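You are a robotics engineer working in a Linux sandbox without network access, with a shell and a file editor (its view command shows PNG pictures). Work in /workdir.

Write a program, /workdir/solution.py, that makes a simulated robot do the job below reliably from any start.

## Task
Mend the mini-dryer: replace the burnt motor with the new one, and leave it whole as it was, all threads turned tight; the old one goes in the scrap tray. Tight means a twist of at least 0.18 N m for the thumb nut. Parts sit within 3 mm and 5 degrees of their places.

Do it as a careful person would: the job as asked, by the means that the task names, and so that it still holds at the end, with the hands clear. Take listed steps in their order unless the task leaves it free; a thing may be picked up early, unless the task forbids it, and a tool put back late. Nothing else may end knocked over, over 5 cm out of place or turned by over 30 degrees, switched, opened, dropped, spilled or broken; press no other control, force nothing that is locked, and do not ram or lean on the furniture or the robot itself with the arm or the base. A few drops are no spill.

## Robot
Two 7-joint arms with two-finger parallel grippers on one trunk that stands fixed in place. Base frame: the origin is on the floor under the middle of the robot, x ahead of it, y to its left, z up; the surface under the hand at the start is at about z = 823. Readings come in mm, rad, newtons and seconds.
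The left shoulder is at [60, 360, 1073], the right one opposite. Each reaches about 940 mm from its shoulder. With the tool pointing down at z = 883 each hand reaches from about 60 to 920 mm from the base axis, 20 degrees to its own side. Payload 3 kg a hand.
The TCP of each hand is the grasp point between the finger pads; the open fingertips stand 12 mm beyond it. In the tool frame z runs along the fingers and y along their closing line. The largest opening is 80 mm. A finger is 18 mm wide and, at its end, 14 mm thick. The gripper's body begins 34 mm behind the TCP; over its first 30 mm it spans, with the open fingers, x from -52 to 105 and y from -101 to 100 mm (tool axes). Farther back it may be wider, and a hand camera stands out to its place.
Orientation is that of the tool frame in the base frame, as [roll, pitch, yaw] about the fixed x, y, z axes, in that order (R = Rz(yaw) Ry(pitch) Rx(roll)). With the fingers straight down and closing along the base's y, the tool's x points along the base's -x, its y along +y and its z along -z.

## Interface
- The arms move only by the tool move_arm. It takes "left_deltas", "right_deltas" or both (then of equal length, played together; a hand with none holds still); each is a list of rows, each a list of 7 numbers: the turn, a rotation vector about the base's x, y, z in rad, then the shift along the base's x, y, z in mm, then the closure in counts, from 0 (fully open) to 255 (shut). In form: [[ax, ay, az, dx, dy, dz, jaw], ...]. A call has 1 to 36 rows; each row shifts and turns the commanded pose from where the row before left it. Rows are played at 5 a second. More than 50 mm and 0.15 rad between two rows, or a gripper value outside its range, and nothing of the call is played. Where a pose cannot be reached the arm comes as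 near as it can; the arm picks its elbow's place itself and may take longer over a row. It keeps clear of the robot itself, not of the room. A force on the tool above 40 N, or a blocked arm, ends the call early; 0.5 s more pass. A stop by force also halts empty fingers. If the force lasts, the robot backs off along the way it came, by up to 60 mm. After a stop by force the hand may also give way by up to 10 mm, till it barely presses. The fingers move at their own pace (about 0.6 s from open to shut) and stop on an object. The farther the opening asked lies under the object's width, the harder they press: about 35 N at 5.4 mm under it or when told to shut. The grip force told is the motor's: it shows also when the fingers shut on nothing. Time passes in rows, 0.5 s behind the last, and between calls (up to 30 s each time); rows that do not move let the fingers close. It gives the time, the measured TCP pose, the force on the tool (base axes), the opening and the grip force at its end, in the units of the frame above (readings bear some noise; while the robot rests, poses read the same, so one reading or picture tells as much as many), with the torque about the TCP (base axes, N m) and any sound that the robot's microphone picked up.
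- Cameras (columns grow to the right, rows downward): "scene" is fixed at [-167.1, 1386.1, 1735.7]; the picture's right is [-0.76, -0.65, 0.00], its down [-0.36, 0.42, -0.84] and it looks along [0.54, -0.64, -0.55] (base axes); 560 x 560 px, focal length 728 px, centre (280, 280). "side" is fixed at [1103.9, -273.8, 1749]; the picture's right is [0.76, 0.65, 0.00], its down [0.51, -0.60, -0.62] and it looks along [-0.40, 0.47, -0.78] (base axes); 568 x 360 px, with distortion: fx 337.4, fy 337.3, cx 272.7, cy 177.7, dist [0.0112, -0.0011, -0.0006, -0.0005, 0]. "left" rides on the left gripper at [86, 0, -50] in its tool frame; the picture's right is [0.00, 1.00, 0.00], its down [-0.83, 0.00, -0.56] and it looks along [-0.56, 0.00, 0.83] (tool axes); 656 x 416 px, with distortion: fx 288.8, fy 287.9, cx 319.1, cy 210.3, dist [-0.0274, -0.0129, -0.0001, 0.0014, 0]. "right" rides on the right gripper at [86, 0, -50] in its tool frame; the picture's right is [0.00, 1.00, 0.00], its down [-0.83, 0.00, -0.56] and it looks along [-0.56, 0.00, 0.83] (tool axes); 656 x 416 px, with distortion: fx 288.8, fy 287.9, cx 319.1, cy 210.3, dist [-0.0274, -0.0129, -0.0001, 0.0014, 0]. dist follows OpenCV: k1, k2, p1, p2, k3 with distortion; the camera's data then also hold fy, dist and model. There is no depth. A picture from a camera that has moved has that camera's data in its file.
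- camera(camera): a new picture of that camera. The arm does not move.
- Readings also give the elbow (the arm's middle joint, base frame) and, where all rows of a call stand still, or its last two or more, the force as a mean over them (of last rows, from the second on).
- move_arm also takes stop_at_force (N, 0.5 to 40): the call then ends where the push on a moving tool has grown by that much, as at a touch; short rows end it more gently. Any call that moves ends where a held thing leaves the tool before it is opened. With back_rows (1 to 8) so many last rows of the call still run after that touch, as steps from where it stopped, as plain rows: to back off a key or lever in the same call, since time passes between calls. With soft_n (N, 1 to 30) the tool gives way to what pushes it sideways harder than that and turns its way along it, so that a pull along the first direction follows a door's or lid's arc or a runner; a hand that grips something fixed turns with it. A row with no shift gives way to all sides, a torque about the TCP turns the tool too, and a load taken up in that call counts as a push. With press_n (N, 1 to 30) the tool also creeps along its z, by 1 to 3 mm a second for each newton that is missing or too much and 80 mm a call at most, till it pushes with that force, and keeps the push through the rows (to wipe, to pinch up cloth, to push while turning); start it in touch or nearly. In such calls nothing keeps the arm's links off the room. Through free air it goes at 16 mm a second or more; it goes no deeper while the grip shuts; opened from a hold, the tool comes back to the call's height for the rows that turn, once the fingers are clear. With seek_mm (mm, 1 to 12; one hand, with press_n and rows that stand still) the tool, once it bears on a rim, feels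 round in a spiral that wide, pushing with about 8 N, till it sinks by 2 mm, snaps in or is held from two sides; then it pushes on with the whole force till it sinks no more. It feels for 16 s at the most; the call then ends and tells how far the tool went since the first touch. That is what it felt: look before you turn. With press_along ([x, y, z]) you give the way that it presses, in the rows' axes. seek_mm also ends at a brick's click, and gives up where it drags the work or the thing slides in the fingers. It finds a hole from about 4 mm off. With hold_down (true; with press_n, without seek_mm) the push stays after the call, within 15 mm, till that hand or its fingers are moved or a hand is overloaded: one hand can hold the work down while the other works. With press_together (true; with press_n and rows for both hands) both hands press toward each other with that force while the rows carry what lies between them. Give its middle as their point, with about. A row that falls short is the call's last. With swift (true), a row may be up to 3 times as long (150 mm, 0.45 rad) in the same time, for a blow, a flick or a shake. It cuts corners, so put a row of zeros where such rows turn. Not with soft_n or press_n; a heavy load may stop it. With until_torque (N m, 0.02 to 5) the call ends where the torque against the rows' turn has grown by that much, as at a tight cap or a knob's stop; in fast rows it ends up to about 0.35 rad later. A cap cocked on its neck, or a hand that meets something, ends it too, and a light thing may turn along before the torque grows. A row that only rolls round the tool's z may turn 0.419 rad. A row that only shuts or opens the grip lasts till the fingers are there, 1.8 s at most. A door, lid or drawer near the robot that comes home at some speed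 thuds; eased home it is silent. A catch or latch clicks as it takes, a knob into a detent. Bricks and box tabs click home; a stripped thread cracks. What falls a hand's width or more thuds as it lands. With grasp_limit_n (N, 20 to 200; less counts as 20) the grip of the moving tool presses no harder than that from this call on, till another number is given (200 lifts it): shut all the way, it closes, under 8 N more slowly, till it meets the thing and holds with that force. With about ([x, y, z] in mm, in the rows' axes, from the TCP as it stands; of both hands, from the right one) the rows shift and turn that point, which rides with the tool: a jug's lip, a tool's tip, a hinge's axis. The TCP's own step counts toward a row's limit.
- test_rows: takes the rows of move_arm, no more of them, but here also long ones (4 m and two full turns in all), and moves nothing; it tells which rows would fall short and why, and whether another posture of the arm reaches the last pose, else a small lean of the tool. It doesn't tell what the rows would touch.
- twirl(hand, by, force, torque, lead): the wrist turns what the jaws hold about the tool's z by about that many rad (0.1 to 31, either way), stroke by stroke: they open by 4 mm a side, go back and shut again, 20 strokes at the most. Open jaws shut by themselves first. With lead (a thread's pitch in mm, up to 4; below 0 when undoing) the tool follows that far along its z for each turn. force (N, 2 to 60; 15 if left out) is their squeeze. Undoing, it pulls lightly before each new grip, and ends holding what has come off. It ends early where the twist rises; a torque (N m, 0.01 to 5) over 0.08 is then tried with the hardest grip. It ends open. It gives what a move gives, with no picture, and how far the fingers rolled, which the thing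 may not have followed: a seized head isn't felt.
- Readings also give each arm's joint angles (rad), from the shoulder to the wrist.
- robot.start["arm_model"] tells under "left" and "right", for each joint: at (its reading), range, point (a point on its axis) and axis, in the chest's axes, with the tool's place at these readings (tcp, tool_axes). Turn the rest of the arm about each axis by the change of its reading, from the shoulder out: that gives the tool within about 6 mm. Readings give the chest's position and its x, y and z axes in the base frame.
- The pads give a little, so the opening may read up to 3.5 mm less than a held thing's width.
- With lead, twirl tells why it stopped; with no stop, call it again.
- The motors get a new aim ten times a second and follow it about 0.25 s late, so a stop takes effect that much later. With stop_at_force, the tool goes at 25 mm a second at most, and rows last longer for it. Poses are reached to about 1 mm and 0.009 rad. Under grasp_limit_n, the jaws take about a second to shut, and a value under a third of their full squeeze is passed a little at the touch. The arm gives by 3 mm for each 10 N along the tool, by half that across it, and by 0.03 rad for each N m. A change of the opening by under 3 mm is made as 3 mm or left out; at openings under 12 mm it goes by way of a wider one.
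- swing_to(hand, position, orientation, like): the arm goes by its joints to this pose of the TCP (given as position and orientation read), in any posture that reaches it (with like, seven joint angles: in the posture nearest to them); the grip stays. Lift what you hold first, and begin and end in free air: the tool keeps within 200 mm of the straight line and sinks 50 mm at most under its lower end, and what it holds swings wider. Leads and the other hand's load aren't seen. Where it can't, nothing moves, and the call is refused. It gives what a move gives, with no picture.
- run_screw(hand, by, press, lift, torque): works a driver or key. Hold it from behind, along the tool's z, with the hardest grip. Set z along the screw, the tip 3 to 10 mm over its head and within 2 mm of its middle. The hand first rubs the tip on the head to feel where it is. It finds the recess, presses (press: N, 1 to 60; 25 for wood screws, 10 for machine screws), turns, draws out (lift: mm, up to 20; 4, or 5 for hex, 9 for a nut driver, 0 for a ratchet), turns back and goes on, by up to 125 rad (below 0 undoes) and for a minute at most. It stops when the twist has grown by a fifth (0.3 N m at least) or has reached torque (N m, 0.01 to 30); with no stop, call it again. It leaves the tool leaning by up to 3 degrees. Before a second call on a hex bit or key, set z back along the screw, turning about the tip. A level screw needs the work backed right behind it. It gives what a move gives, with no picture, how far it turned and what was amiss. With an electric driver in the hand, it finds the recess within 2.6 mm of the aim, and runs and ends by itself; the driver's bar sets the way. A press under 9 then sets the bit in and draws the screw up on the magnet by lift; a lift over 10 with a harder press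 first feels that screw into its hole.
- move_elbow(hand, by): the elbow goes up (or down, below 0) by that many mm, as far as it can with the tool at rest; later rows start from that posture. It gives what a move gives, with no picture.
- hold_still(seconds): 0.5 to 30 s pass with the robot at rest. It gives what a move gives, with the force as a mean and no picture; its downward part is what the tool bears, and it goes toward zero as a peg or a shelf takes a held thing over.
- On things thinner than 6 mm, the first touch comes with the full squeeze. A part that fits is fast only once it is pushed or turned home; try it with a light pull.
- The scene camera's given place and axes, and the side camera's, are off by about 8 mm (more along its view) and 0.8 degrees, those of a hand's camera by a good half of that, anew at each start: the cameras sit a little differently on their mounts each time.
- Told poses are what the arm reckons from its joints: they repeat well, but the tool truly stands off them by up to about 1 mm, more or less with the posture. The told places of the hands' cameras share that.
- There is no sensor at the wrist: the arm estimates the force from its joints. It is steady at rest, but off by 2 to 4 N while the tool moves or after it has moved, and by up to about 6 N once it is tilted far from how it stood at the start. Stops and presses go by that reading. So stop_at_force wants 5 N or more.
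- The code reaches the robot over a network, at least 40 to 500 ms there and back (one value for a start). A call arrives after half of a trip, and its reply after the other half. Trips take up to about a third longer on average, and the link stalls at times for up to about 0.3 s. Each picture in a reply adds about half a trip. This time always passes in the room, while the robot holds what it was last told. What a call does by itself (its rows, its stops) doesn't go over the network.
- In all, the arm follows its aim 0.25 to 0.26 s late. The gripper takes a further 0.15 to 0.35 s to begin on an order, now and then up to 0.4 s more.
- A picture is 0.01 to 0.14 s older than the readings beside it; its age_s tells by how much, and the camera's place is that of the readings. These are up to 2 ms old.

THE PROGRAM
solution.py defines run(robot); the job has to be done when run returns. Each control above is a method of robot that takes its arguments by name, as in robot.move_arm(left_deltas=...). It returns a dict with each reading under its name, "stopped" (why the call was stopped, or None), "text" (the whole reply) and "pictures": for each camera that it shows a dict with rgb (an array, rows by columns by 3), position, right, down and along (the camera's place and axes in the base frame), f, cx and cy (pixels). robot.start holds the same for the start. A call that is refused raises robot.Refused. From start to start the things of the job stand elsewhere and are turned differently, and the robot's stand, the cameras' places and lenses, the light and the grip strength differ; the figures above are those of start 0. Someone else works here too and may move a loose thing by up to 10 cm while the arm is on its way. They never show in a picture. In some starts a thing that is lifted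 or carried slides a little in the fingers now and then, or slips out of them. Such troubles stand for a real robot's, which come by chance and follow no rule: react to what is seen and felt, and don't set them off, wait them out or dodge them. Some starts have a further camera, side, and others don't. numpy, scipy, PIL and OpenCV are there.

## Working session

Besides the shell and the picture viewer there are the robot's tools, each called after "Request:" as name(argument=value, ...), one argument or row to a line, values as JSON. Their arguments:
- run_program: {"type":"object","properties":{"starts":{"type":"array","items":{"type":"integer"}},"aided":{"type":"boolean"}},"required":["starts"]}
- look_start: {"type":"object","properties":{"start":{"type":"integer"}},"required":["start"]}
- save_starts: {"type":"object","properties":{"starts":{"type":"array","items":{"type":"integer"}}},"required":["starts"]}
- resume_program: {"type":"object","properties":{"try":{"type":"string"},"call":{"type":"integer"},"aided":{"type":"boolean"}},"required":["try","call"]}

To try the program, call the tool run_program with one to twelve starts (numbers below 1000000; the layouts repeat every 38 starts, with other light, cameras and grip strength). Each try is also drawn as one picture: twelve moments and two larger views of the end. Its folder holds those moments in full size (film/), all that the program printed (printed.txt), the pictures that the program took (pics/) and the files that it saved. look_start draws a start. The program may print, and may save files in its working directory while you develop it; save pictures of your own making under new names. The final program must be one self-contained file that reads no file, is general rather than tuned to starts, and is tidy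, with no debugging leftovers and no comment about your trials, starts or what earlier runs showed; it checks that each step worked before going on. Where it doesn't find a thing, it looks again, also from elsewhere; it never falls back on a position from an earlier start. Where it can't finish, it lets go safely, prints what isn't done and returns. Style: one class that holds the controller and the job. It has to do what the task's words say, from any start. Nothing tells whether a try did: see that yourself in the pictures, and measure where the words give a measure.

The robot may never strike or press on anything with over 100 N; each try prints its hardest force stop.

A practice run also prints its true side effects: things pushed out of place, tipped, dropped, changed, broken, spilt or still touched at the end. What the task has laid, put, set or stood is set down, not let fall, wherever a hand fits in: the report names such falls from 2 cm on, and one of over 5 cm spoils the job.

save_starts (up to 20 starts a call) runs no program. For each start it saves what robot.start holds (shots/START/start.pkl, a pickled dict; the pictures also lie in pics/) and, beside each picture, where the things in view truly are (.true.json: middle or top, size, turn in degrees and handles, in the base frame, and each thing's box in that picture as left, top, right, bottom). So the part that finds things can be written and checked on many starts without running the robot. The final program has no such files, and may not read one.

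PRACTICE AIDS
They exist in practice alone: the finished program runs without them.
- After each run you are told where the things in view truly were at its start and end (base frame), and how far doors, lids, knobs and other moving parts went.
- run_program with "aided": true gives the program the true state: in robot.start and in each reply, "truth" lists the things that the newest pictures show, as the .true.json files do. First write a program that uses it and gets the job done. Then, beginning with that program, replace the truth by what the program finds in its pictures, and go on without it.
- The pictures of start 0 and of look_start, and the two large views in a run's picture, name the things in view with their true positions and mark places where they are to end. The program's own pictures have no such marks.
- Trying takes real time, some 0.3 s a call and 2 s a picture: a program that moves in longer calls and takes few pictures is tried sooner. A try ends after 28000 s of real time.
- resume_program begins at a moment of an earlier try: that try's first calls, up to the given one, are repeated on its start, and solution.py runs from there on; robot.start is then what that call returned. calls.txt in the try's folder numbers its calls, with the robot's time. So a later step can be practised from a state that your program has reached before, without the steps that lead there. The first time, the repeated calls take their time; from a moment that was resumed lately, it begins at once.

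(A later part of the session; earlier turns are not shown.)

View /tmp/a.png

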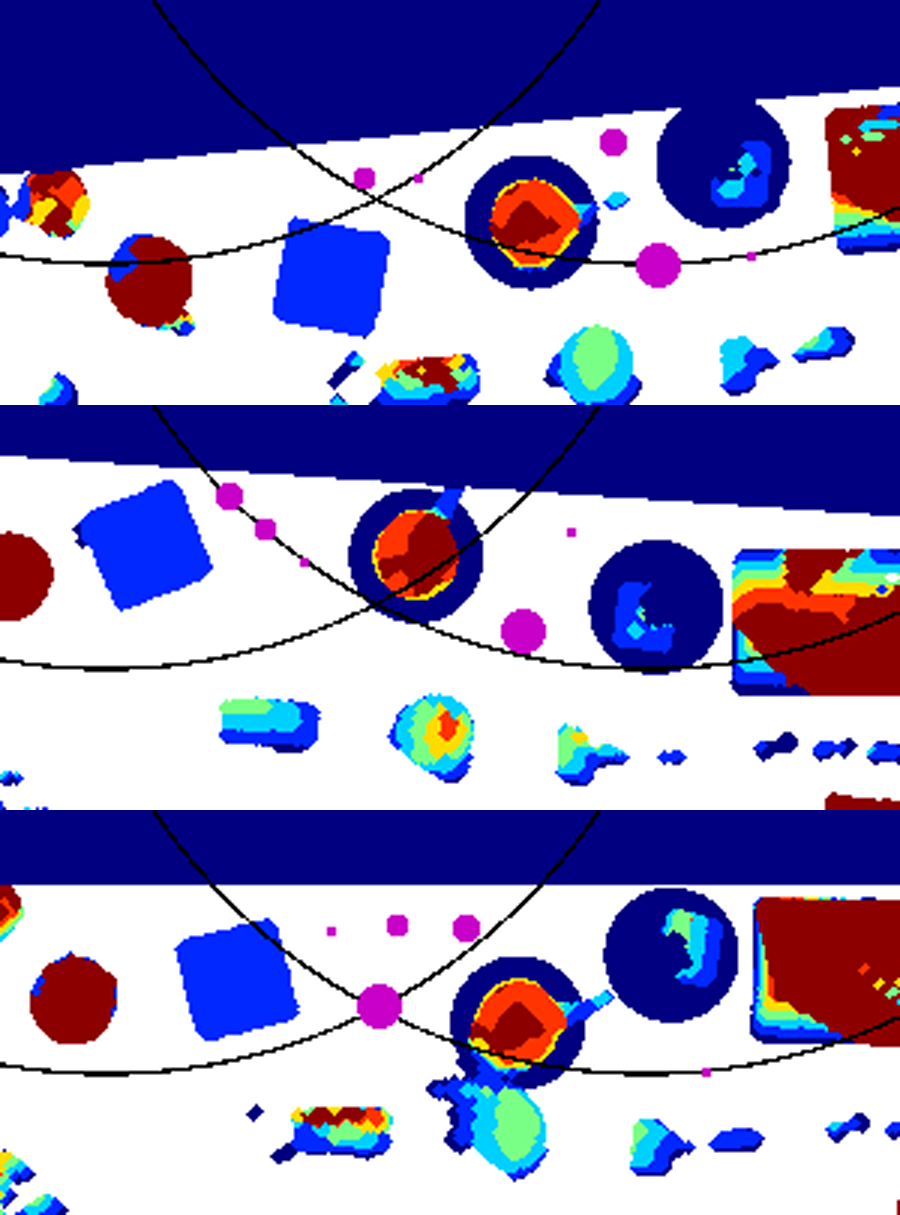

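```bash
cd /workdir && cat build.sh && wc -l dev/*.py solution.py && cat dev/job.py
```

```text
#!/bin/bash
# ./build.sh -> final ; ./build.sh dev -> with logging hook
cd /workdir; cat dev/vision.py dev/job.py > solution.py
[ "$1" = dev ] && cat dev/hook.py >> solution.py
python3 -c "import solution" && wc -l solution.py
    50 dev/base.py
    22 dev/e1.py
    11 dev/e2.py
     8 dev/ed.py
    57 dev/hook.py
   680 dev/job.py
    31 dev/off.py
   467 dev/vision.py
    21 dev/vw.py
  1204 solution.py
  2551 total


# ------------------------------------------------------------------------------------------------- arms

LEFT, RIGHT = "left", "right"
SIDE, OTHER = {LEFT: 1, RIGHT: -1}, {LEFT: RIGHT, RIGHT: LEFT}
ARM_LENGTH, WRIST_OFFSET, HAND_LENGTH, ROLL_LIMIT = 705.0, 88.0, 207.0, 145 * DEG
BENCH_ABOUT = 823.0
SURVEY_HEIGHT, TRAVEL_HEIGHT, OVER_DRYER, LOOK_DISTANCE = 340.0, 255.0, 150.0, 85.0
ALL_YAWS = np.arange(0, 360, 15) * DEG
ALL_LEANS = np.array([0, -8, 8, -16, 16, -24, -32]) * DEG
END_RADIUS = 12.0
HOPELESS = -20.0  # the rating under which a grip is not tried
TIGHT = 0.18
THREAD_ANGLE = 2 * np.pi * (NUT_ON_THREAD - PLATE_TOP) / THREAD_PITCH
# Sideways offsets at which a part is tried in its seat.
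FEELING = [radius * heading(2 * np.pi * i / count) for radius, count in ((0, 1), (0.9, 5), (1.8, 9)) for i in range(count)]
# The outline of the gripper body's underside, in the tool's axes.
HAND_OUTLINE = np.array([(x, y, -34) for x in (-35, 0, 35) for y in (-101, -78, -55, 55, 78, 101)]
                        + [(x, y, -34) for x in (-52, 60, 82, 105) for y in (-30, 0, 30)])


def shoulder(hand):
    return np.array([60.0, 360.0 * SIDE[hand], 1073.0])


def bearing(hand, places):
    arm = places - shoulder(hand)
    return np.arctan2(arm[..., 1], arm[..., 0])


def wrist_roll(hand, places, yaw):
    """How far from the middle of its range the last joint stands when the tool has this yaw there."""
    return wrapped(yaw - bearing(hand, places) + SIDE[hand] * 45 * DEG)


def overreach(hand, places, fingers=-UP):
    """By how much the arm is too short to put the TCP at these places with the fingers pointing this way."""
    arm = places - HAND_LENGTH * fingers - shoulder(hand)
    return np.hypot(arm @ fingers, norm(np.cross(arm, fingers), axis=-1) - WRIST_OFFSET) - ARM_LENGTH


def within_reach(hand, pose):
    """The pose, drawn in toward the shoulder as far as the arm needs."""
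    while (excess := overreach(hand, place_of(pose), pose[:3, 2])) > 4:
        pose = shifted(pose, (3 - excess) * heading(bearing(hand, place_of(pose))))
    return pose


def ends_of(part, places, yaw):
    """The middles of the two fingers, or of the grille's ears, that stand out from a part along this yaw."""
    return [places + side * (part.span - END_RADIUS) * heading(yaw) for side in (-1, 1)]


def jaw_counts(opening):
    return round(255 * (1 - opening / 80))


# How a hand gets at a part whose foot is at place. The rating is about the clearance that it leaves.
Grip = namedtuple("Grip", "rating place yaw lean")


class Setback(Exception):
    """A step did not work as it should."""


class DryerRepair:
    """Drives the robot through the repair."""

    def __init__(self, robot):
        self.robot, self.state = robot, robot.start
        self.wood = {hand: wood_tone(robot.start["pictures"][hand]["rgb"]) for hand in SIDE}
        self.mount = {hand: np.zeros(6) for hand in SIDE}
        self.jaw = {hand: 0 for hand in SIDE}
        self.bench = BENCH_ABOUT
        self.housing = self.home = self.tray = self.free = self.room = None
        self.displaced = False
        self.loose = {}  # part's name: its pose, while it is not in its place in the dryer
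        self.spots = {}  # part's name: the pose in which it is laid aside
        self.held = {}   # hand: the part in it, and that part's pose in the tool's frame

    # -------------------------------------------------------------------------------------------- job

    def run(self):
        steps = [("find the dryer", self.find_dryer), ("bring the dryer within reach", self.bring_dryer_near),
                 ("find the new motor, the scrap tray and room for the parts", self.lay_out)]
        steps += [(f"take off the {part.name}", partial(self.take_off, part))
                  for part in (*NUTS, GRILLE, FILTER, OLD_MOTOR)]
        steps += [("put the burnt motor in the scrap tray", self.scrap_motor)]
        steps += [(f"fit the {part.name}", partial(self.put_on, part)) for part in (NEW_MOTOR, FILTER, GRILLE, *NUTS)]
        steps += [("check the dryer", self.check_dryer), ("put the dryer back", self.put_dryer_back)]
        for index, (_, step) in enumerate(steps):
            if not self.attempt(step):
                print("Not done:", "; ".join(name for name, _ in steps[index:]))
                break
        else:
            print("The dryer is mended and the burnt motor is in the scrap tray.")
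        for hand in SIDE:
            self.attempt(partial(self.retire, hand))

    def attempt(self, step):
        """Does a step, and after a setback frees the hands and begins it again. Tells whether it worked."""
        for count in range(4):
            try:
                if count:
                    self.recover()
                step()
                return True
            except (Setback, self.robot.Refused) as setback:
                print(f"Setback: {setback}.")
        return False

    def recover(self):
        for hand in SIDE:
            self.retire(hand)
        if self.free is not None:
            self.locate_dryer()

    def retire(self, hand):
        if hand in self.held:
            self.lay_aside(hand)
        self.travel(hand, tool_pose([450, 420 * SIDE[hand], BENCH_ABOUT + SURVEY_HEIGHT], 0))

    def take_off(self, part):
        self.pick_up(LEFT, part)
        self.lay_aside(LEFT)

    def scrap_motor(self):
        hand = self.scrapping_hand()
        if not self.in_tray(self.where(OLD_MOTOR)):
            ratings = np.array([self.tray_grip(hand, lean).rating for lean in ALL_LEANS])
            self.pick_up(hand, OLD_MOTOR, ALL_LEANS[ratings >= min(ratings.max(), 12)])
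            self.locate_tray(hand)
            if not self.set_down(hand, self.tray_grip(hand, lean_of(inv(self.held[hand][1])))):
                raise Setback("the burnt motor could not be set down in the scrap tray")
        self.locate_tray(hand)
        if not self.in_tray(self.find(hand, OLD_MOTOR, ALL_LEANS)[0]):
            raise Setback("the burnt motor is not in the scrap tray")

    def put_on(self, part):
        self.pick_up(LEFT, part)
        self.insert(part)
        if part in NUTS:
            self.tighten(part)
        self.let_go(LEFT, part)
        del self.loose[part.name]

    def check_dryer(self):
        self.locate_dryer()
        for part in (GRILLE, *NUTS):
            pose, _ = self.find(LEFT, part)
            if norm(place_of(pose) - place_of(self.seat(part))) > 3 or tilt_of(pose) > 3 * DEG:
                raise Setback(f"the {part.name} is not in its place")

    # -------------------------------------------------------------------------------------- the dryer

    def seat(self, part):
        """A part's pose in the whole dryer."""
        side = 2 * NUTS.index(part) - 1 if part in NUTS else 0
        return self.housing @ upright([side * STUD_OFFSET, 0, part.levels[0]])

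    def find_dryer(self):
        """Finds the grille, and on its dots the bench's height and how the two cameras sit."""
        grille = self.calibrate(LEFT, self.first_sight())
        if grille is None:
            raise Setback("the grille's dots were not seen from enough sides")
        self.bench = grille[2, 3] - GRILLE_SEAT
        self.housing = at_height(grille, self.bench)
        self.home = place_of(self.housing)
        self.calibrate(RIGHT, grille)

    def first_sight(self):
        for overview in self.overviews(LEFT):
            for place in purple_things(overview, self.bench):
                for turn in (-90 * DEG, 90 * DEG):
                    yaw = bearing(LEFT, place) + turn
                    view = self.look_from(LEFT, tool_pose(place + UP * (TRAVEL_HEIGHT + 30), yaw))
                    for guess in nut_pairs(view, self.bench):
                        grille = find_grille(view, guess, 15, np.arange(0.88, 1.13, 0.03))
                        if grille is not None:
                            return upright(place_of(grille), yaw_of(grille))
        raise Setback("the dryer was not seen")

    def calibrate(self, hand, grille):
        """Finds how a camera sits. Gives the grille's exact pose, or None if too few views show its dots."""
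        plate = place_of(grille) + UP * DOT_HEIGHT
        ahead = bearing(hand, plate)
        poses = [tool_pose(plate + UP * 100 + side * heading(ahead + 90 * DEG) - 20 * heading(ahead), ahead)
                 for side in (80, -80)]
        poses += [tool_pose(plate + UP * 80, ahead + SIDE[hand] * turn * DEG) for turn in (90, 0, -90, -180)]
        poses += [tool_pose(plate, ahead - SIDE[hand] * 90 * DEG, lean * DEG) @ upright(-90 * UP) for lean in (25, -20)]
        self.mount[hand] = np.zeros(6)
        views = [self.look_from(hand, pose, over=OVER_DRYER + 50) for pose in poses]
        sightings = [(view, dots) for view in views if (dots := match_dots(view, grille, 21, np.arange(0.91, 1.1, 0.03)))]
        if len(sightings) < 5:
            return None
        self.mount[hand], grille = fit_mount(sightings, grille)
        return grille

    def locate_dryer(self):
        pose, _ = self.find(LEFT, HOUSING if GRILLE.name in self.loose else GRILLE, ALL_LEANS, ALL_YAWS)
        self.housing = upright([*pose[:2, 3], self.bench], yaw_of(pose))

    def dryer_overreach(self, shifts):
        """By how much the left arm would be too short to lift the parts off the dryer, were it shifted."""
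        tops = [at_height(self.seat(part), self.bench + OVER_DRYER + part.grip) for part in (OLD_MOTOR, *NUTS)]
        return np.max([overreach(LEFT, place_of(top) + shifts) for top in tops], axis=0)

    def bring_dryer_near(self):
        if self.dryer_overreach(0) <= 0:
            return
        self.survey()
        centre, axis = place_of(self.housing), self.housing[:3, 0]
        outline = np.any([disc(centre + reach * axis, 36) for reach in range(-150, 151, 25)], axis=0) | disc(centre, 80)
        cells = MAP_CELLS[outline & ~self.free[1]]
        floor, air = (margin_map(self.free[level] | outline & ~self.free[1]) for level in (0, 1))
        shifts = square_grid(160, MAP_STEP).reshape(-1, 3)
        shifts = shifts[self.dryer_overreach(shifts) < -12]
        slack = np.minimum(floor[cell_of(centre + shifts)] - GRILLE.radius, air[cell_of(cells + shifts[:, None])].min(1))
        if not np.any(slack > -20):
            raise Setback("there is no room for the dryer within reach")
        self.slide_dryer(centre + shifts[np.argmax(np.minimum(slack, 10) - 0.3 * norm(shifts, axis=1))])
        if self.dryer_overreach(0) > 0:
            raise Setback("the dryer is still out of reach")

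    def put_dryer_back(self):
        if self.displaced:
            self.slide_dryer(self.home)

    def slide_dryer(self, place):
        """Takes the whole dryer's weight by the grille's knob and slides it to a place on the bench."""
        grille, grip = self.find(LEFT, GRILLE, ALL_LEANS[ALL_LEANS <= 0], ALL_YAWS)
        self.reach_for(LEFT, GRILLE, grille, grip)
        self.grasp(LEFT, GRILLE)
        self.displaced = True
        start = place_of(self.tool(LEFT))
        self.nudge(LEFT, 6 * UP, step=2)
        self.nudge(LEFT, (place - place_of(grille)) * LEVEL, stop_at_force=30)
        self.nudge(LEFT, -6 * UP, step=2, stop_at_force=25)
        self.housing = shifted(self.housing, (place_of(self.tool(LEFT)) - start) * LEVEL)
        self.let_go(LEFT, GRILLE)
        self.locate_dryer()
        if norm(place_of(self.housing) - place) > 10:
            raise Setback("the dryer did not slide all the way")

    # -------------------------------------------------------------------------------------- the bench

    def overviews(self, hand):
        """Views straight down on all that the arm reaches, from a near and a far row of places."""
        for radius, turn, angles in ((620, 0, (-24, -4, 16)), (780, -175, (14, -5, -24))):
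            for angle in SIDE[hand] * np.array(angles) * DEG:
                pose = tool_pose(shoulder(hand) + radius * heading(angle), angle + SIDE[hand] * turn * DEG, -20 * DEG)
                yield self.look_from(hand, at_height(pose, self.bench + SURVEY_HEIGHT))

    def survey(self):
        """Maps the free bench and the free air over it. Gives the views."""
        views = [*self.overviews(RIGHT), *self.overviews(LEFT)]
        self.free = free_space(views, self.bench)
        if self.free is None:
            raise Setback("the bench's top was not made out")
        centre = place_of(self.housing)
        dryer = disc(centre, 65) | np.any([disc(place_of(self.seat(nut)), 18) for nut in NUTS], axis=0)
        self.room = np.array([margin_map(free & ~dryer if level < RIM_TOP else free | disc(centre, 130))
                              for level, free in zip(MAP_LEVELS, self.free)])
        return views

    def lay_out(self):
        views = self.survey()
        trays = [tray for view in views if (tray := find_tray(view, self.bench)) is not None]
        middles = [unproject(view, [view.lens[:2, 2] * [1, 0.7]], self.bench + BOARD_TOP)[0] for view in views]
        motor, score = max((find_round([view], NEW_MOTOR, middle, 200) for view, middle in zip(views, middles)),
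                           key=lambda sighting: sighting[1])
        if not trays or score < SEEN:
            raise Setback(f"the {NEW_MOTOR.name if trays else 'scrap tray'} was not seen")
        usual = np.median([place_of(tray) for tray in trays], axis=0)
        self.tray = min(trays, key=lambda tray: norm(place_of(tray) - usual))
        self.loose[NEW_MOTOR.name] = motor
        self.free[0] &= ~disc(place_of(motor), 90) & ~disc(place_of(self.housing), 90)
        self.spots = {}
        for part in (OLD_MOTOR, GRILLE, *NUTS, FILTER):
            self.spot_for(part)

    def locate_tray(self, hand):
        """Looks at the scrap tray from beside it, so that nothing in the hand hides it."""
        for turn, aside in ((0, 180), (170, -180), (60, 180), (0, -180)):
            yaw = bearing(hand, place_of(self.tray)) - SIDE[hand] * turn * DEG
            station = place_of(self.tray) + aside * heading(yaw + 90 * DEG) - 60 * heading(yaw) + UP * SURVEY_HEIGHT
            tray = find_tray(self.look_from(hand, tool_pose(station, yaw)), self.bench)
            if tray is not None:
                self.tray = tray
                return
        raise Setback("the scrap tray was not seen")

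    def in_tray(self, pose):
        x, y, z = transformed(inv(self.tray), place_of(pose))
        return max(abs(x), abs(y)) < TRAY_SIDE / 2 - OLD_MOTOR.radius + 5 and abs(z) < 8

    # ------------------------------------------------------------------------------- places and grips
< truncated lines 316-418 >
...(place_of(pose), yaw_of(guess))
        return (find_studs(views, pose, min(2 * spread, 90) * DEG)[0] if part is HOUSING else pose), score

    def note(self, part, pose):
        """Keeps where a part was seen; if it is in the dryer, where the dryer then stands."""
        if part.name in self.loose:
            self.loose[part.name] = pose
        else:
            shift = (place_of(pose) - place_of(self.seat(part))) * LEVEL
            self.housing = upright(place_of(self.housing) + shift, yaw_of(pose))

    def find(self, hand, part, leans=(0,), yaws=None):
        """A part's pose, seen from just over it, and the best Grip on it."""
        self.jaw[hand] = jaw_counts(part.opening)
        for _ in range(3):
            guess = self.where(part)
            grip = self.best_grip(hand, part, place_of(guess), leans, self.grip_yaws(part, guess) if yaws is None else yaws)
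            height = part.grip + (LOOK_DISTANCE if grip.rating > 0 else OVER_DRYER)
            view = self.look_from(hand, tool_pose(grip.place + UP * height, grip.yaw, grip.lean))
            pose, _ = self.recognise([view], part, guess, 6 if hand == LEFT else 15)
            if pose is not None:
                self.note(part, pose)
                return pose, grip
            self.search(hand, part)
        raise Setback(f"the {part.name} was not seen from close by")

    def search(self, hand, part):
        """Looks for a part from two sides, where it was last and then round about, at each level it may rest at."""
        last = self.where(part)
        ahead = bearing(hand, place_of(last))
        for aside in (0, 150, -150, 300, -300):
            guess = upright(place_of(last) + aside * heading(ahead + 90 * DEG), yaw_of(last))
            station = [*guess[:2, 3], self.bench + TRAVEL_HEIGHT + 30]
            views = [self.look_from(hand, tool_pose(station, ahead + turn * DEG, -10 * DEG)) for turn in (-70, 70)]
            pose, _ = max((self.recognise(views, part, at_height(guess, self.bench + level), 130)
                           for level in part.levels), key=lambda sighting: sighting[1])
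            if pose is not None:
                self.note(part, pose)
                return
        raise Setback(f"the {part.name} was not seen")

    def find_seat(self, view, part):
        """The pose of the held part's seat, from a view past that part."""
        guess = at_height(self.seat(part), self.bench)
        pose, score = find_round([view], STUD if part in NUTS else HOUSING, place_of(guess), 6)
        if part is GRILLE and pose is not None:
            pose, score = find_studs([view], upright(place_of(pose), yaw_of(guess)), 8 * DEG)
        if score < SEEN / 2:
            raise Setback(f"the seat of the {part.name} is not where it was")
        if part not in NUTS:
            self.housing = pose if part is GRILLE else upright(place_of(pose), yaw_of(guess))
        return shifted(pose, UP * part.levels[0])

    def note_slide(self, hand, view):
        """Corrects the held part's pose in the hand if the view shows that it has slid."""
        part, in_hand = self.held[hand]
        tool = self.tool(hand)
        if part is GRILLE:
            pose = find_grille(view, tool @ in_hand, 9, (0.88, 0.92, 0.96, 1.0))
            in_hand = in_hand if pose is None else inv(tool) @ pose
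        else:
            seen, score = find_held(view, part, tool, in_hand)
            in_hand = seen if score > SEEN else in_hand
        self.held[hand] = part, in_hand

    # --------------------------------------------------------------------------------------- handling

    def reach_for(self, hand, part, pose, grip):
        """Puts the open fingers round a part, from just over it."""
        goal = tool_pose(transformed(pose, UP * (part.grip + 5 * abs(grip.lean))), grip.yaw, grip.lean)
        if grip.rating < HOPELESS:
            raise Setback(f"the hand cannot get at the {part.name}")
        if self.follow(hand, [shifted(goal, UP * 40), goal], stop_at_force=9):
            raise Setback(f"the hand met something on its way to the {part.name}")
        self.align(hand, goal, 0.7)

    def grasp(self, hand, part):
        self.set_jaws(hand, 0, part.squeeze)
        if abs(self.state[f"{hand}_finger_gap"] - part.width) > 4:
            self.set_jaws(hand, part.opening)
            raise Setback(f"the fingers missed the {part.name}")

    def pick_up(self, hand, part, leans=(0,)):
        if part is NEW_MOTOR:
            self.search(hand, part)
        pose, grip = self.find(hand, part, leans)
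        if grip.rating < 0 and pose[2, 3] < self.bench + 20 and self.fetch(part, grip.rating + 5):
            pose, grip = self.find(hand, part, leans)
        self.take(hand, part, pose, grip)

    def fetch(self, part, least):
        """Brings a part that lies awkwardly to its spot, if some hand at some lean rates at least so well for that."""
        places = [place_of(self.where(part)), place_of(self.spot_for(part))]
        rating, hand, lean = max((min(self.best_grip(hand, part, place, [lean], ALL_YAWS).rating for place in places),
                                  hand, lean) for hand in SIDE for lean in ALL_LEANS)
        if rating >= least:
            self.take(hand, part, *self.find(hand, part, [lean], ALL_YAWS))
            self.lay_aside(hand)
        return rating >= least

    def take(self, hand, part, pose, grip):
        """Grips a part, a nut on its stud after undoing it, and lifts it clear."""
        self.reach_for(hand, part, pose, grip)
        tool = self.tool(hand)
        in_hand = inv(tool) @ (pose if part is GRILLE else upright(place_of(pose), yaw_of(tool)))
        in_hand[1, 3] = 0
        if part in NUTS and norm((place_of(pose) - place_of(self.seat(part))) * LEVEL) < 8:
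            self.undo(part)
        self.grasp(hand, part)
        self.held[hand], self.loose[part.name] = (part, in_hand), pose
        rise = self.bench + OVER_DRYER - pose[2, 3] if pose[2, 3] > self.bench + 20 else 40
        if self.nudge(hand, UP * rise, stop_at_force=15):
            self.follow(hand, [at_height(self.tool(hand), tool[2, 3])], stop_at_force=20)
            self.let_go(hand, part)
            raise Setback(f"the {part.name} did not come free")

    def let_go(self, hand, part):
        self.held.pop(hand, None)
        self.set_jaws(hand, part.opening)
        self.nudge(hand, UP * 40, step=15)

    def holding_at(self, hand, place, yaw):
        """The tool's pose, at this yaw, that stands the held part upright at a place."""
        to_tool = inv(self.held[hand][1])
        return upright(place, yaw - yaw_of(to_tool)) @ to_tool

    def held_pose(self, hand):
        return self.tool(hand) @ self.held[hand][1]

    def set_down(self, hand, grip):
        """Lowers the held part till it is felt to stand at the Grip's place, and lets go. Tells whether it got there."""
        part = self.held[hand][0]
        if grip.rating < HOPELESS / 2:
            return False
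        self.note_slide(hand, self.look_from(hand, shifted(self.holding_at(hand, grip.place, grip.yaw), UP * 90)))
        goal = self.holding_at(hand, grip.place, grip.yaw)
        touched = self.follow(hand, [shifted(goal, UP * 40), shifted(goal, -UP * 10)], stop_at_force=7)
        pose = self.held_pose(hand)
        if not touched or pose[2, 3] > grip.place[2] + 8:
            return False
        self.loose[part.name] = upright([*pose[:2, 3], grip.place[2]], yaw_of(pose))
        self.let_go(hand, part)
        return True

    def lay_aside(self, hand):
        part = self.held[hand][0]
        spot = self.spot_for(part)
        if not self.set_down(hand, self.setting_grip(hand, spot)):
            self.free[0] &= ~disc(place_of(spot), 30)
            del self.spots[part.name]
            raise Setback(f"the place for the {part.name} is not free")

    def insert(self, part):
        """Lowers the held part into its seat; where it stays up on an edge, tries again a little to the side."""
        guess = self.seat(part)
        yaw = self.setting_grip(LEFT, guess).yaw
        above = place_of(at_height(guess, self.bench + OVER_DRYER))
        view = self.look_from(LEFT, self.holding_at(LEFT, above + 50 * heading(yaw), yaw))
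        self.note_slide(LEFT, view)
        seat = self.find_seat(view, part)
        if part is GRILLE:
            yaw += wrapped(yaw_of(seat) + yaw_of(inv(self.held[LEFT][1])) - yaw, np.pi)
        goal = self.holding_at(LEFT, place_of(seat), yaw)
        mouth = {NEW_MOTOR.name: MOTOR_COLLAR, FILTER.name: BOSS_TOP}.get(part.name, STUD_TIP) + 3 - part.levels[0]
        home = NUT_ON_THREAD - PLATE_TOP if part in NUTS else 0
        self.follow(LEFT, [shifted(goal, UP * (OVER_DRYER - part.levels[0]))], step=20)
        self.follow(LEFT, [shifted(goal, UP * mouth)], stop_at_force=9)
        for offset in FEELING:
            trial = shifted(goal, offset * (1.6 if part in (NEW_MOTOR, FILTER) else 1))
            self.follow(LEFT, [shifted(trial, UP * mouth)])
            self.align(LEFT, shifted(trial, UP * mouth), 0.4)
            self.follow(LEFT, [shifted(trial, UP * (home - 8))], step=2, stop_at_force=11)
            if self.held_pose(LEFT)[2, 3] < seat[2, 3] + home + 3:
                self.loose[part.name] = shifted(seat, UP * home)
                return
            self.nudge(LEFT, UP * 7)
        raise Setback(f"the {part.name} did not go into its seat")

    # ------------------------------------------------------------------------------------- thumb nuts

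    def twirl(self, by, **options):
        """Turns the nut between the fingers till the twirl stops or has gone that far. Gives why, and how far."""
        rolled, stopped = 0.0, None
        for _ in range(8):
            stopped = self.call(LEFT, "twirl", hand=LEFT, by=float(np.sign(by) * min(abs(by) - rolled, 31)), force=20,
                                lead=float(np.sign(by) * THREAD_PITCH), **options)
            rolled += abs(self.state["fingers rolled"])
            if stopped or rolled > abs(by) - 1:
                break
        return stopped or "", rolled

    def undo(self, nut):
        stopped, _ = self.twirl(-THREAD_ANGLE - 15)
        if "come off" not in stopped:
            self.let_go(LEFT, nut)
            raise Setback(f"the {nut.name} did not come off")

    def tighten(self, nut):
        """Runs a nut down its whole thread to twice the twist that is wanted, and tries that twist once more."""
        del self.held[LEFT]
        self.loose[nut.name] = self.seat(nut)
        for least, most in ((THREAD_ANGLE - 10, THREAD_ANGLE + 10), (0, 4)):
            stopped, rolled = self.twirl(most, torque=2 * TIGHT)
            if "rose to the torque" not in stopped or rolled < least:
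                self.let_go(LEFT, nut)
                raise Setback(f"the {nut.name} did not come tight at the end of its thread")

    # ----------------------------------------------------------------------------------------- motion

    def tool(self, hand):
        pose = upright(self.state[f"{hand}_position"])
        pose[:3, :3] = Rotation.from_euler("xyz", self.state[f"{hand}_orientation"]).as_matrix()
        return pose

    def call(self, hand, control, /, **arguments):
        """Works a control and checks that the hand still has its part. Gives why the call stopped, if it did."""
        self.state = getattr(self.robot, control)(**arguments)
        stopped = self.state["stopped"]
        if hand in self.held:
            part = self.held[hand][0]
            if "left the tool" in (stopped or "") or self.state[f"{hand}_finger_gap"] < part.width / 2:
                self.loose[part.name] = at_height(self.held_pose(hand), self.loose[part.name][2, 3])
                del self.held[hand]
                raise Setback(f"the {part.name} slipped out of the fingers")
        return stopped

    def follow(self, hand, poses, step=40, **options):
        """Moves the tool straight through these poses. Gives why it stopped early, if it did."""
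        rows, last = [], self.tool(hand)
        for pose in poses:
            turn, shift = Rotation.from_matrix(pose[:3, :3] @ last[:3, :3].T).as_rotvec(), place_of(pose) - place_of(last)
            count = int(np.ceil(max(norm(shift) / step, norm(turn) / 0.145, 1)))
            rows += [np.r_[turn / count, shift / count, self.jaw[hand]].tolist()] * count
            last = pose
        for first in range(0, len(rows), 36):
            stopped = self.call(hand, "move_arm", **{f"{hand}_deltas": rows[first:first + 36]}, **options)
            if stopped:
                return stopped
        return None

    def nudge(self, hand, shift, **options):
        return self.follow(hand, [shifted(self.tool(hand), shift)], **options)

    def travel(self, hand, goal, over=TRAVEL_HEIGHT):
        """Goes up, across and down to the goal, or as near it as the arm reaches; among the things, by feel."""
        start = self.tool(hand)
        if np.abs(start - goal)[:3, :3].max() < 0.02 and norm(place_of(start) - place_of(goal)) < 3:
            return
        top = max(start[2, 3], goal[2, 3], self.bench + over)
        ends = np.array([[*pose[:2, 3], top, wrist_roll(hand, place_of(pose), yaw_of(pose)), lean_of(pose)]
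                         for pose in (start, goal)])
        count = int(max(norm(ends[1, :2] - ends[0, :2]) / 38, norm(ends[1, 3:] - ends[0, 3:]) / 0.12)) + 2
        across = [tool_pose(place, roll - wrist_roll(hand, np.array(place), 0), lean)
                  for *place, roll, lean in np.linspace(*ends, count)[1:]]
        up, down = ([at_height(pose, z) for z in np.linspace(pose[2, 3], top, int((top - pose[2, 3]) / 38) + 2)]
                    for pose in (start, goal))
        path = [within_reach(hand, pose) for pose in up[1:] + across + down[-2::-1]]
        clear = self.bench + OVER_DRYER - 2 + (self.held[hand][0].grip if hand in self.held else 15)
        low = sum(pose[2, 3] < clear for pose in down[:-1])
        stopped = self.follow(hand, path[:len(path) - low]) or self.follow(hand, path[len(path) - low:], stop_at_force=10)
        if stopped or norm(place_of(self.tool(hand)) - place_of(path[-1])) > 15:
            raise Setback(f"the {hand} arm did not get where it was sent ({stopped or 'it fell short'})")

    def align(self, hand, goal, tolerance):
        """Nudges the tool till it rests within the tolerance of the goal, sideways."""
        for _ in range(4):
            self.call(hand, "hold_still", seconds=0.7)
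            miss = place_of(goal) - place_of(self.tool(hand))
            if norm(miss[:2]) < tolerance:
                return
            self.follow(hand, [shifted(goal, -0.3 * miss)])
        self.call(hand, "hold_still", seconds=0.7)

    def set_jaws(self, hand, opening, squeeze=200):
        self.jaw[hand] = jaw_counts(opening)
        self.follow(hand, [self.tool(hand)] * 3, grasp_limit_n=squeeze)


def run(robot):
    DryerRepair(robot).run()
```

```bash
cd /workdir && cat dev/hook.py
```

```text
# ---- dev hook
import time as _time, traceback as _tb, pickle as _pk
def _f(v):
    if isinstance(v,Part): return v.name
    if isinstance(v,View): return 'v'
    if isinstance(v,Grip): return f"Grip({v.rating:.0f},{_f(v.place)},{v.yaw/DEG:.0f},{v.lean/DEG:.0f})"
    if isinstance(v,np.ndarray):
        if v.shape==(4,4): return f"<{v[0,3]:.1f} {v[1,3]:.1f} {v[2,3]:.1f} y{yaw_of(v)/DEG:.1f} t{min(tilt_of(v),np.pi-tilt_of(v))/DEG:.1f}>"
        return str(np.round(v,2).tolist()) if v.size<7 else '..'
    if isinstance(v,(list,tuple)): return '('+','.join(_f(x) for x in v)+')' if len(v)<5 else f'[{len(v)}]'
    if isinstance(v,(float,np.floating)): return f'{v:.2f}'
    return str(v)
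class _Rec:
    def __init__(s,r): s.r=r; s.n=0; s.start=r.start; s.Refused=r.Refused; s.truth=r.start.get('truth'); s.t=0; s.log=open('log.txt','w'); s.seen={}
    def w(s,m): s.log.write(f'{s.n} {s.t:.0f}s {m}\n'); s.log.flush()
    def __getattr__(s,k):
        def f(**a):
            r=getattr(s.r,k)(**a); s.n+=1; s.t=r.get('clock',s.t)
            if k=='twirl' and 'tw' not in s.seen: s.seen['tw']=1; s.w(str([x for x in r if not x.startswith(('left_','right_'))]))
            if k!='camera':
                h=a.get('hand') or ('right' if 'right_deltas' in a else 'left')
                ex=' | '.join(l for l in r['text'].split('\n') if not l.startswith(('left_','right_','clock','chest')) and 'joints allow' not in l and 'mean' not in l)
                ex=ex.replace("the force on the tool changed by as much as was asked; the commanded pose now lies on the row's line, as far along as the tool got",'F')
                if k=='hold_still' and a['seconds']==.7: s.w(f"  al {r[h+'_position']} {r[h+'_orientation']}")
                if k!='hold_still' and (ex or len(a)>1): s.w(f"  . {k} {h[0]} p{r[h+'_position']} F{r[h+'_wrist_force']} M{r[h+'_moment']} gap {r[h+'_finger_gap']} {r[h+'_finger_force']} q7 {r[h+'_joint angles'][6]} {ex[:260]}")
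            elif r.get('truth'):
                o=[]
                for t in r['truth']:
                    if 'centre' in t and any(k in t['name'] for k in('nut','housing','grille','motor','filter','tray')):
                        e=(t['name'][-6:],[int(v) for v in t['centre']],int(t['yaw']),t.get('tilt'))
                        if str(e) not in s.seen: s.seen[str(e)]=1; o.append(e)
                if o: s.w(f'  T {o}')
            return r
        return f
def run(robot):
    rec=_Rec(robot); t0=_time.time()
    def wrap(name,fn,skip,pre=False):
        def g(*a,**k):
            if pre:
                rec.w(f"== {name}({','.join(_f(x) for x in a[skip:])}) real {_time.time()-t0:.0f}")
                _pk.dump({k:v for k,v in job.__dict__.items() if k not in('robot','state','room','held')},open(f'job{rec.n}.pkl','wb'))
            try: r=fn(*a,**k)
            except Setback as e:
                if not getattr(e,'told',0): e.told=1; rec.w(f'!! {name}: {e}')
                raise
            if not pre and not(name=='find_tray' and r is None): rec.w(f"{name}({','.join(_f(x) for x in a[skip:])}) -> {_f(r)}")
            return r
        return g
    for n in 'find_dryer bring_dryer_near lay_out take_off fetch scrap_motor put_on put_dryer_back check_dryer recover slide_dryer'.split(): setattr(DryerRepair,n,wrap(n,getattr(DryerRepair,n),1,True))
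    for n in 'calibrate roomiest find setting_grip find_seat set_down twirl held_pose align'.split(): setattr(DryerRepair,n,wrap(n,getattr(DryerRepair,n),1))
    for n in 'find_round find_grille find_studs find_held find_tray'.split(): globals()[n]=wrap(n,globals()[n],1)
    job=DryerRepair(rec)
    try: job.run()
    except Exception: print(_tb.format_exc()[-900:])
    print(f'calls {rec.n} robot {rec.t:.0f}s real {_time.time()-t0:.0f}s')
```

```bash
cd /workdir && sed -n 274,385p dev/job.py
```

```text
            raise Setback(f"the {NEW_MOTOR.name if trays else 'scrap tray'} was not seen")
        usual = np.median([place_of(tray) for tray in trays], axis=0)
        self.tray = min(trays, key=lambda tray: norm(place_of(tray) - usual))
        self.loose[NEW_MOTOR.name] = motor
        self.free[0] &= ~disc(place_of(motor), 90) & ~disc(place_of(self.housing), 90)
        self.spots = {}
        for part in (OLD_MOTOR, GRILLE, *NUTS, FILTER):
            self.spot_for(part)

    def locate_tray(self, hand):
        """Looks at the scrap tray from beside it, so that nothing in the hand hides it."""
        for turn, aside in ((0, 180), (170, -180), (60, 180), (0, -180)):
            yaw = bearing(hand, place_of(self.tray)) - SIDE[hand] * turn * DEG
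            station = place_of(self.tray) + aside * heading(yaw + 90 * DEG) - 60 * heading(yaw) + UP * SURVEY_HEIGHT
            tray = find_tray(self.look_from(hand, tool_pose(station, yaw)), self.bench)
            if tray is not None:
                self.tray = tray
                return
        raise Setback("the scrap tray was not seen")

    def in_tray(self, pose):
        x, y, z = transformed(inv(self.tray), place_of(pose))
        return max(abs(x), abs(y)) < TRAY_SIDE / 2 - OLD_MOTOR.radius + 5 and abs(z) < 8

    # ------------------------------------------------------------------------------- places and grips

    def rate(self, hand, places, yaw, lean):
        """For each TCP place, the gripper's clearance, less for straining the arm, leaning and facing away."""
        pose = tool_pose(np.zeros(3), yaw, lean)
        points = places[:, None] + transformed(pose, HAND_OUTLINE)
        levels = np.maximum(np.searchsorted(MAP_LEVELS, points[..., 2] - self.bench - 3) - 1, 0)
        clearance = np.minimum(self.room[(levels, *cell_of(points))].min(axis=1), 25)
        clearance = np.minimum(clearance, 2 * (points[..., 2].min(axis=1) - self.bench - 8))
        strain = 10 * np.maximum(overreach(hand, places + 40 * UP, pose[:3, 2]), 0)
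        strain += 1e4 * (abs(wrist_roll(hand, places, yaw)) > ROLL_LIMIT)
        return clearance - strain - 15 * abs(lean) - np.cos(yaw - bearing(hand, places))

    def bare_bench(self, part):
        """The margin map of the bench that no thing but this part lies on or is meant to."""
        floor = self.free[0].copy()
        for other in (*NUTS, GRILLE, FILTER, OLD_MOTOR, NEW_MOTOR):
            for pose in (self.spots.get(other.name), self.loose.get(other.name)):
                if other is not part and pose is not None:
                    floor &= ~disc(place_of(pose), other.radius)
                    for end in ends_of(other, place_of(pose), yaw_of(pose)):
                        floor &= ~disc(end, END_RADIUS)
        return margin_map(floor)

    def roomiest(self, part, floor, z, *users):
        """The Grip of the first (hand, lean) at the best place on a floor where all of them can get at the part."""
        hand, lean = users[0]
        places = MAP_CELLS[floor >= min(part.radius, floor.max())] + UP * z
        places = places[np.argsort(overreach(hand, places))[:9000]]
        tables = [np.array([self.rate(user, places + UP * part.grip, yaw, tip) for yaw in ALL_YAWS]) for user, tip in users]
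        beside = np.array([floor[cell_of(ends_of(part, places, yaw + 90 * DEG))].min(axis=0) for yaw in ALL_YAWS])
        around = np.min([floor[cell_of(places)] - part.radius] + [table.max(axis=0) for table in tables], axis=0)
        ratings = np.minimum(np.minimum(tables[0], beside - END_RADIUS), around)
        openness = 0 if part is GRILLE else np.minimum(self.room[TALL][cell_of(places)], 140)
        merit = ratings + 0.1 * openness - 0.01 * norm(places - place_of(self.housing), axis=1)
        turn, best = np.unravel_index(merit.argmax(), merit.shape)
        return Grip(ratings[turn, best], places[best], ALL_YAWS[turn], lean)

    def tray_grip(self, hand, lean):
        floor = TRAY_SIDE / 2 - 6 - np.abs(transformed(inv(self.tray), MAP_CELLS)[..., :2]).max(axis=-1)
        return self.roomiest(OLD_MOTOR, floor, self.tray[2, 3], (hand, lean))

    def scrapping_hand(self):
        return LEFT if self.tray_grip(LEFT, 0).rating > 12 else RIGHT

    def spot_for(self, part):
        """The pose in which a part is laid aside; for the burnt motor, where the hand that scraps it can take it."""
        if part.name not in self.spots:
            floor = self.bare_bench(part)
            if part is OLD_MOTOR and self.scrapping_hand() == RIGHT:
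                grips = [self.roomiest(part, floor, self.bench, (LEFT, 0), (RIGHT, lean)) for lean in ALL_LEANS
                         if self.tray_grip(RIGHT, lean).rating > 0]
            else:
                grips = [self.roomiest(part, floor, self.bench, (LEFT, 0))]
            grip = max(grips, key=lambda grip: grip.rating, default=None)
            if grip is None or grip.rating < 0:
                raise Setback(f"there is no place to put the {part.name}")
            self.spots[part.name] = upright(grip.place, grip.yaw + 90 * DEG)
        return self.spots[part.name]

    def grip_yaws(self, part, pose):
        """The grille is held with its ears along the closing line; in the dryer the hand keeps between the studs."""
        if part is GRILLE:
            return yaw_of(pose) + np.array([-105, -90, -75, 75, 90, 105]) * DEG
        if norm((place_of(pose) - place_of(self.housing)) * LEVEL) < 30:
            return yaw_of(self.housing) + np.array([45, 135, 225, 315]) * DEG
        return ALL_YAWS

    def best_grip(self, hand, part, place, leans, yaws):
        grips = [Grip(self.rate(hand, (place + UP * part.grip)[None], yaw, lean)[0], place, yaw, lean)
                 for yaw in yaws for lean in leans]
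        if place[2] + part.grip > self.bench + 25:
            return max(grips, key=lambda grip: grip.rating)
        floor = self.bare_bench(part)
        finger_room = {yaw: floor[cell_of(ends_of(part, place, yaw + 90 * DEG))].min() - END_RADIUS for yaw in yaws}
        return max(grips, key=lambda grip: grip.rating + np.clip(finger_room[grip.yaw], -12, 8))

    def setting_grip(self, hand, pose):
        """The Grip with which the held part is best brought to a pose."""
        part, in_hand = self.held[hand]
        yaws = yaw_of(pose) + yaw_of(inv(in_hand)) + np.array([0, np.pi]) if part is GRILLE else self.grip_yaws(part, pose)
        return self.best_grip(hand, part, place_of(pose), [lean_of(inv(in_hand))], yaws)

    # ---------------------------------------------------------------------------------------- looking

    def look_from(self, hand, pose, over=TRAVEL_HEIGHT):
        self.retire(OTHER[hand])
        self.travel(hand, pose, over)
```

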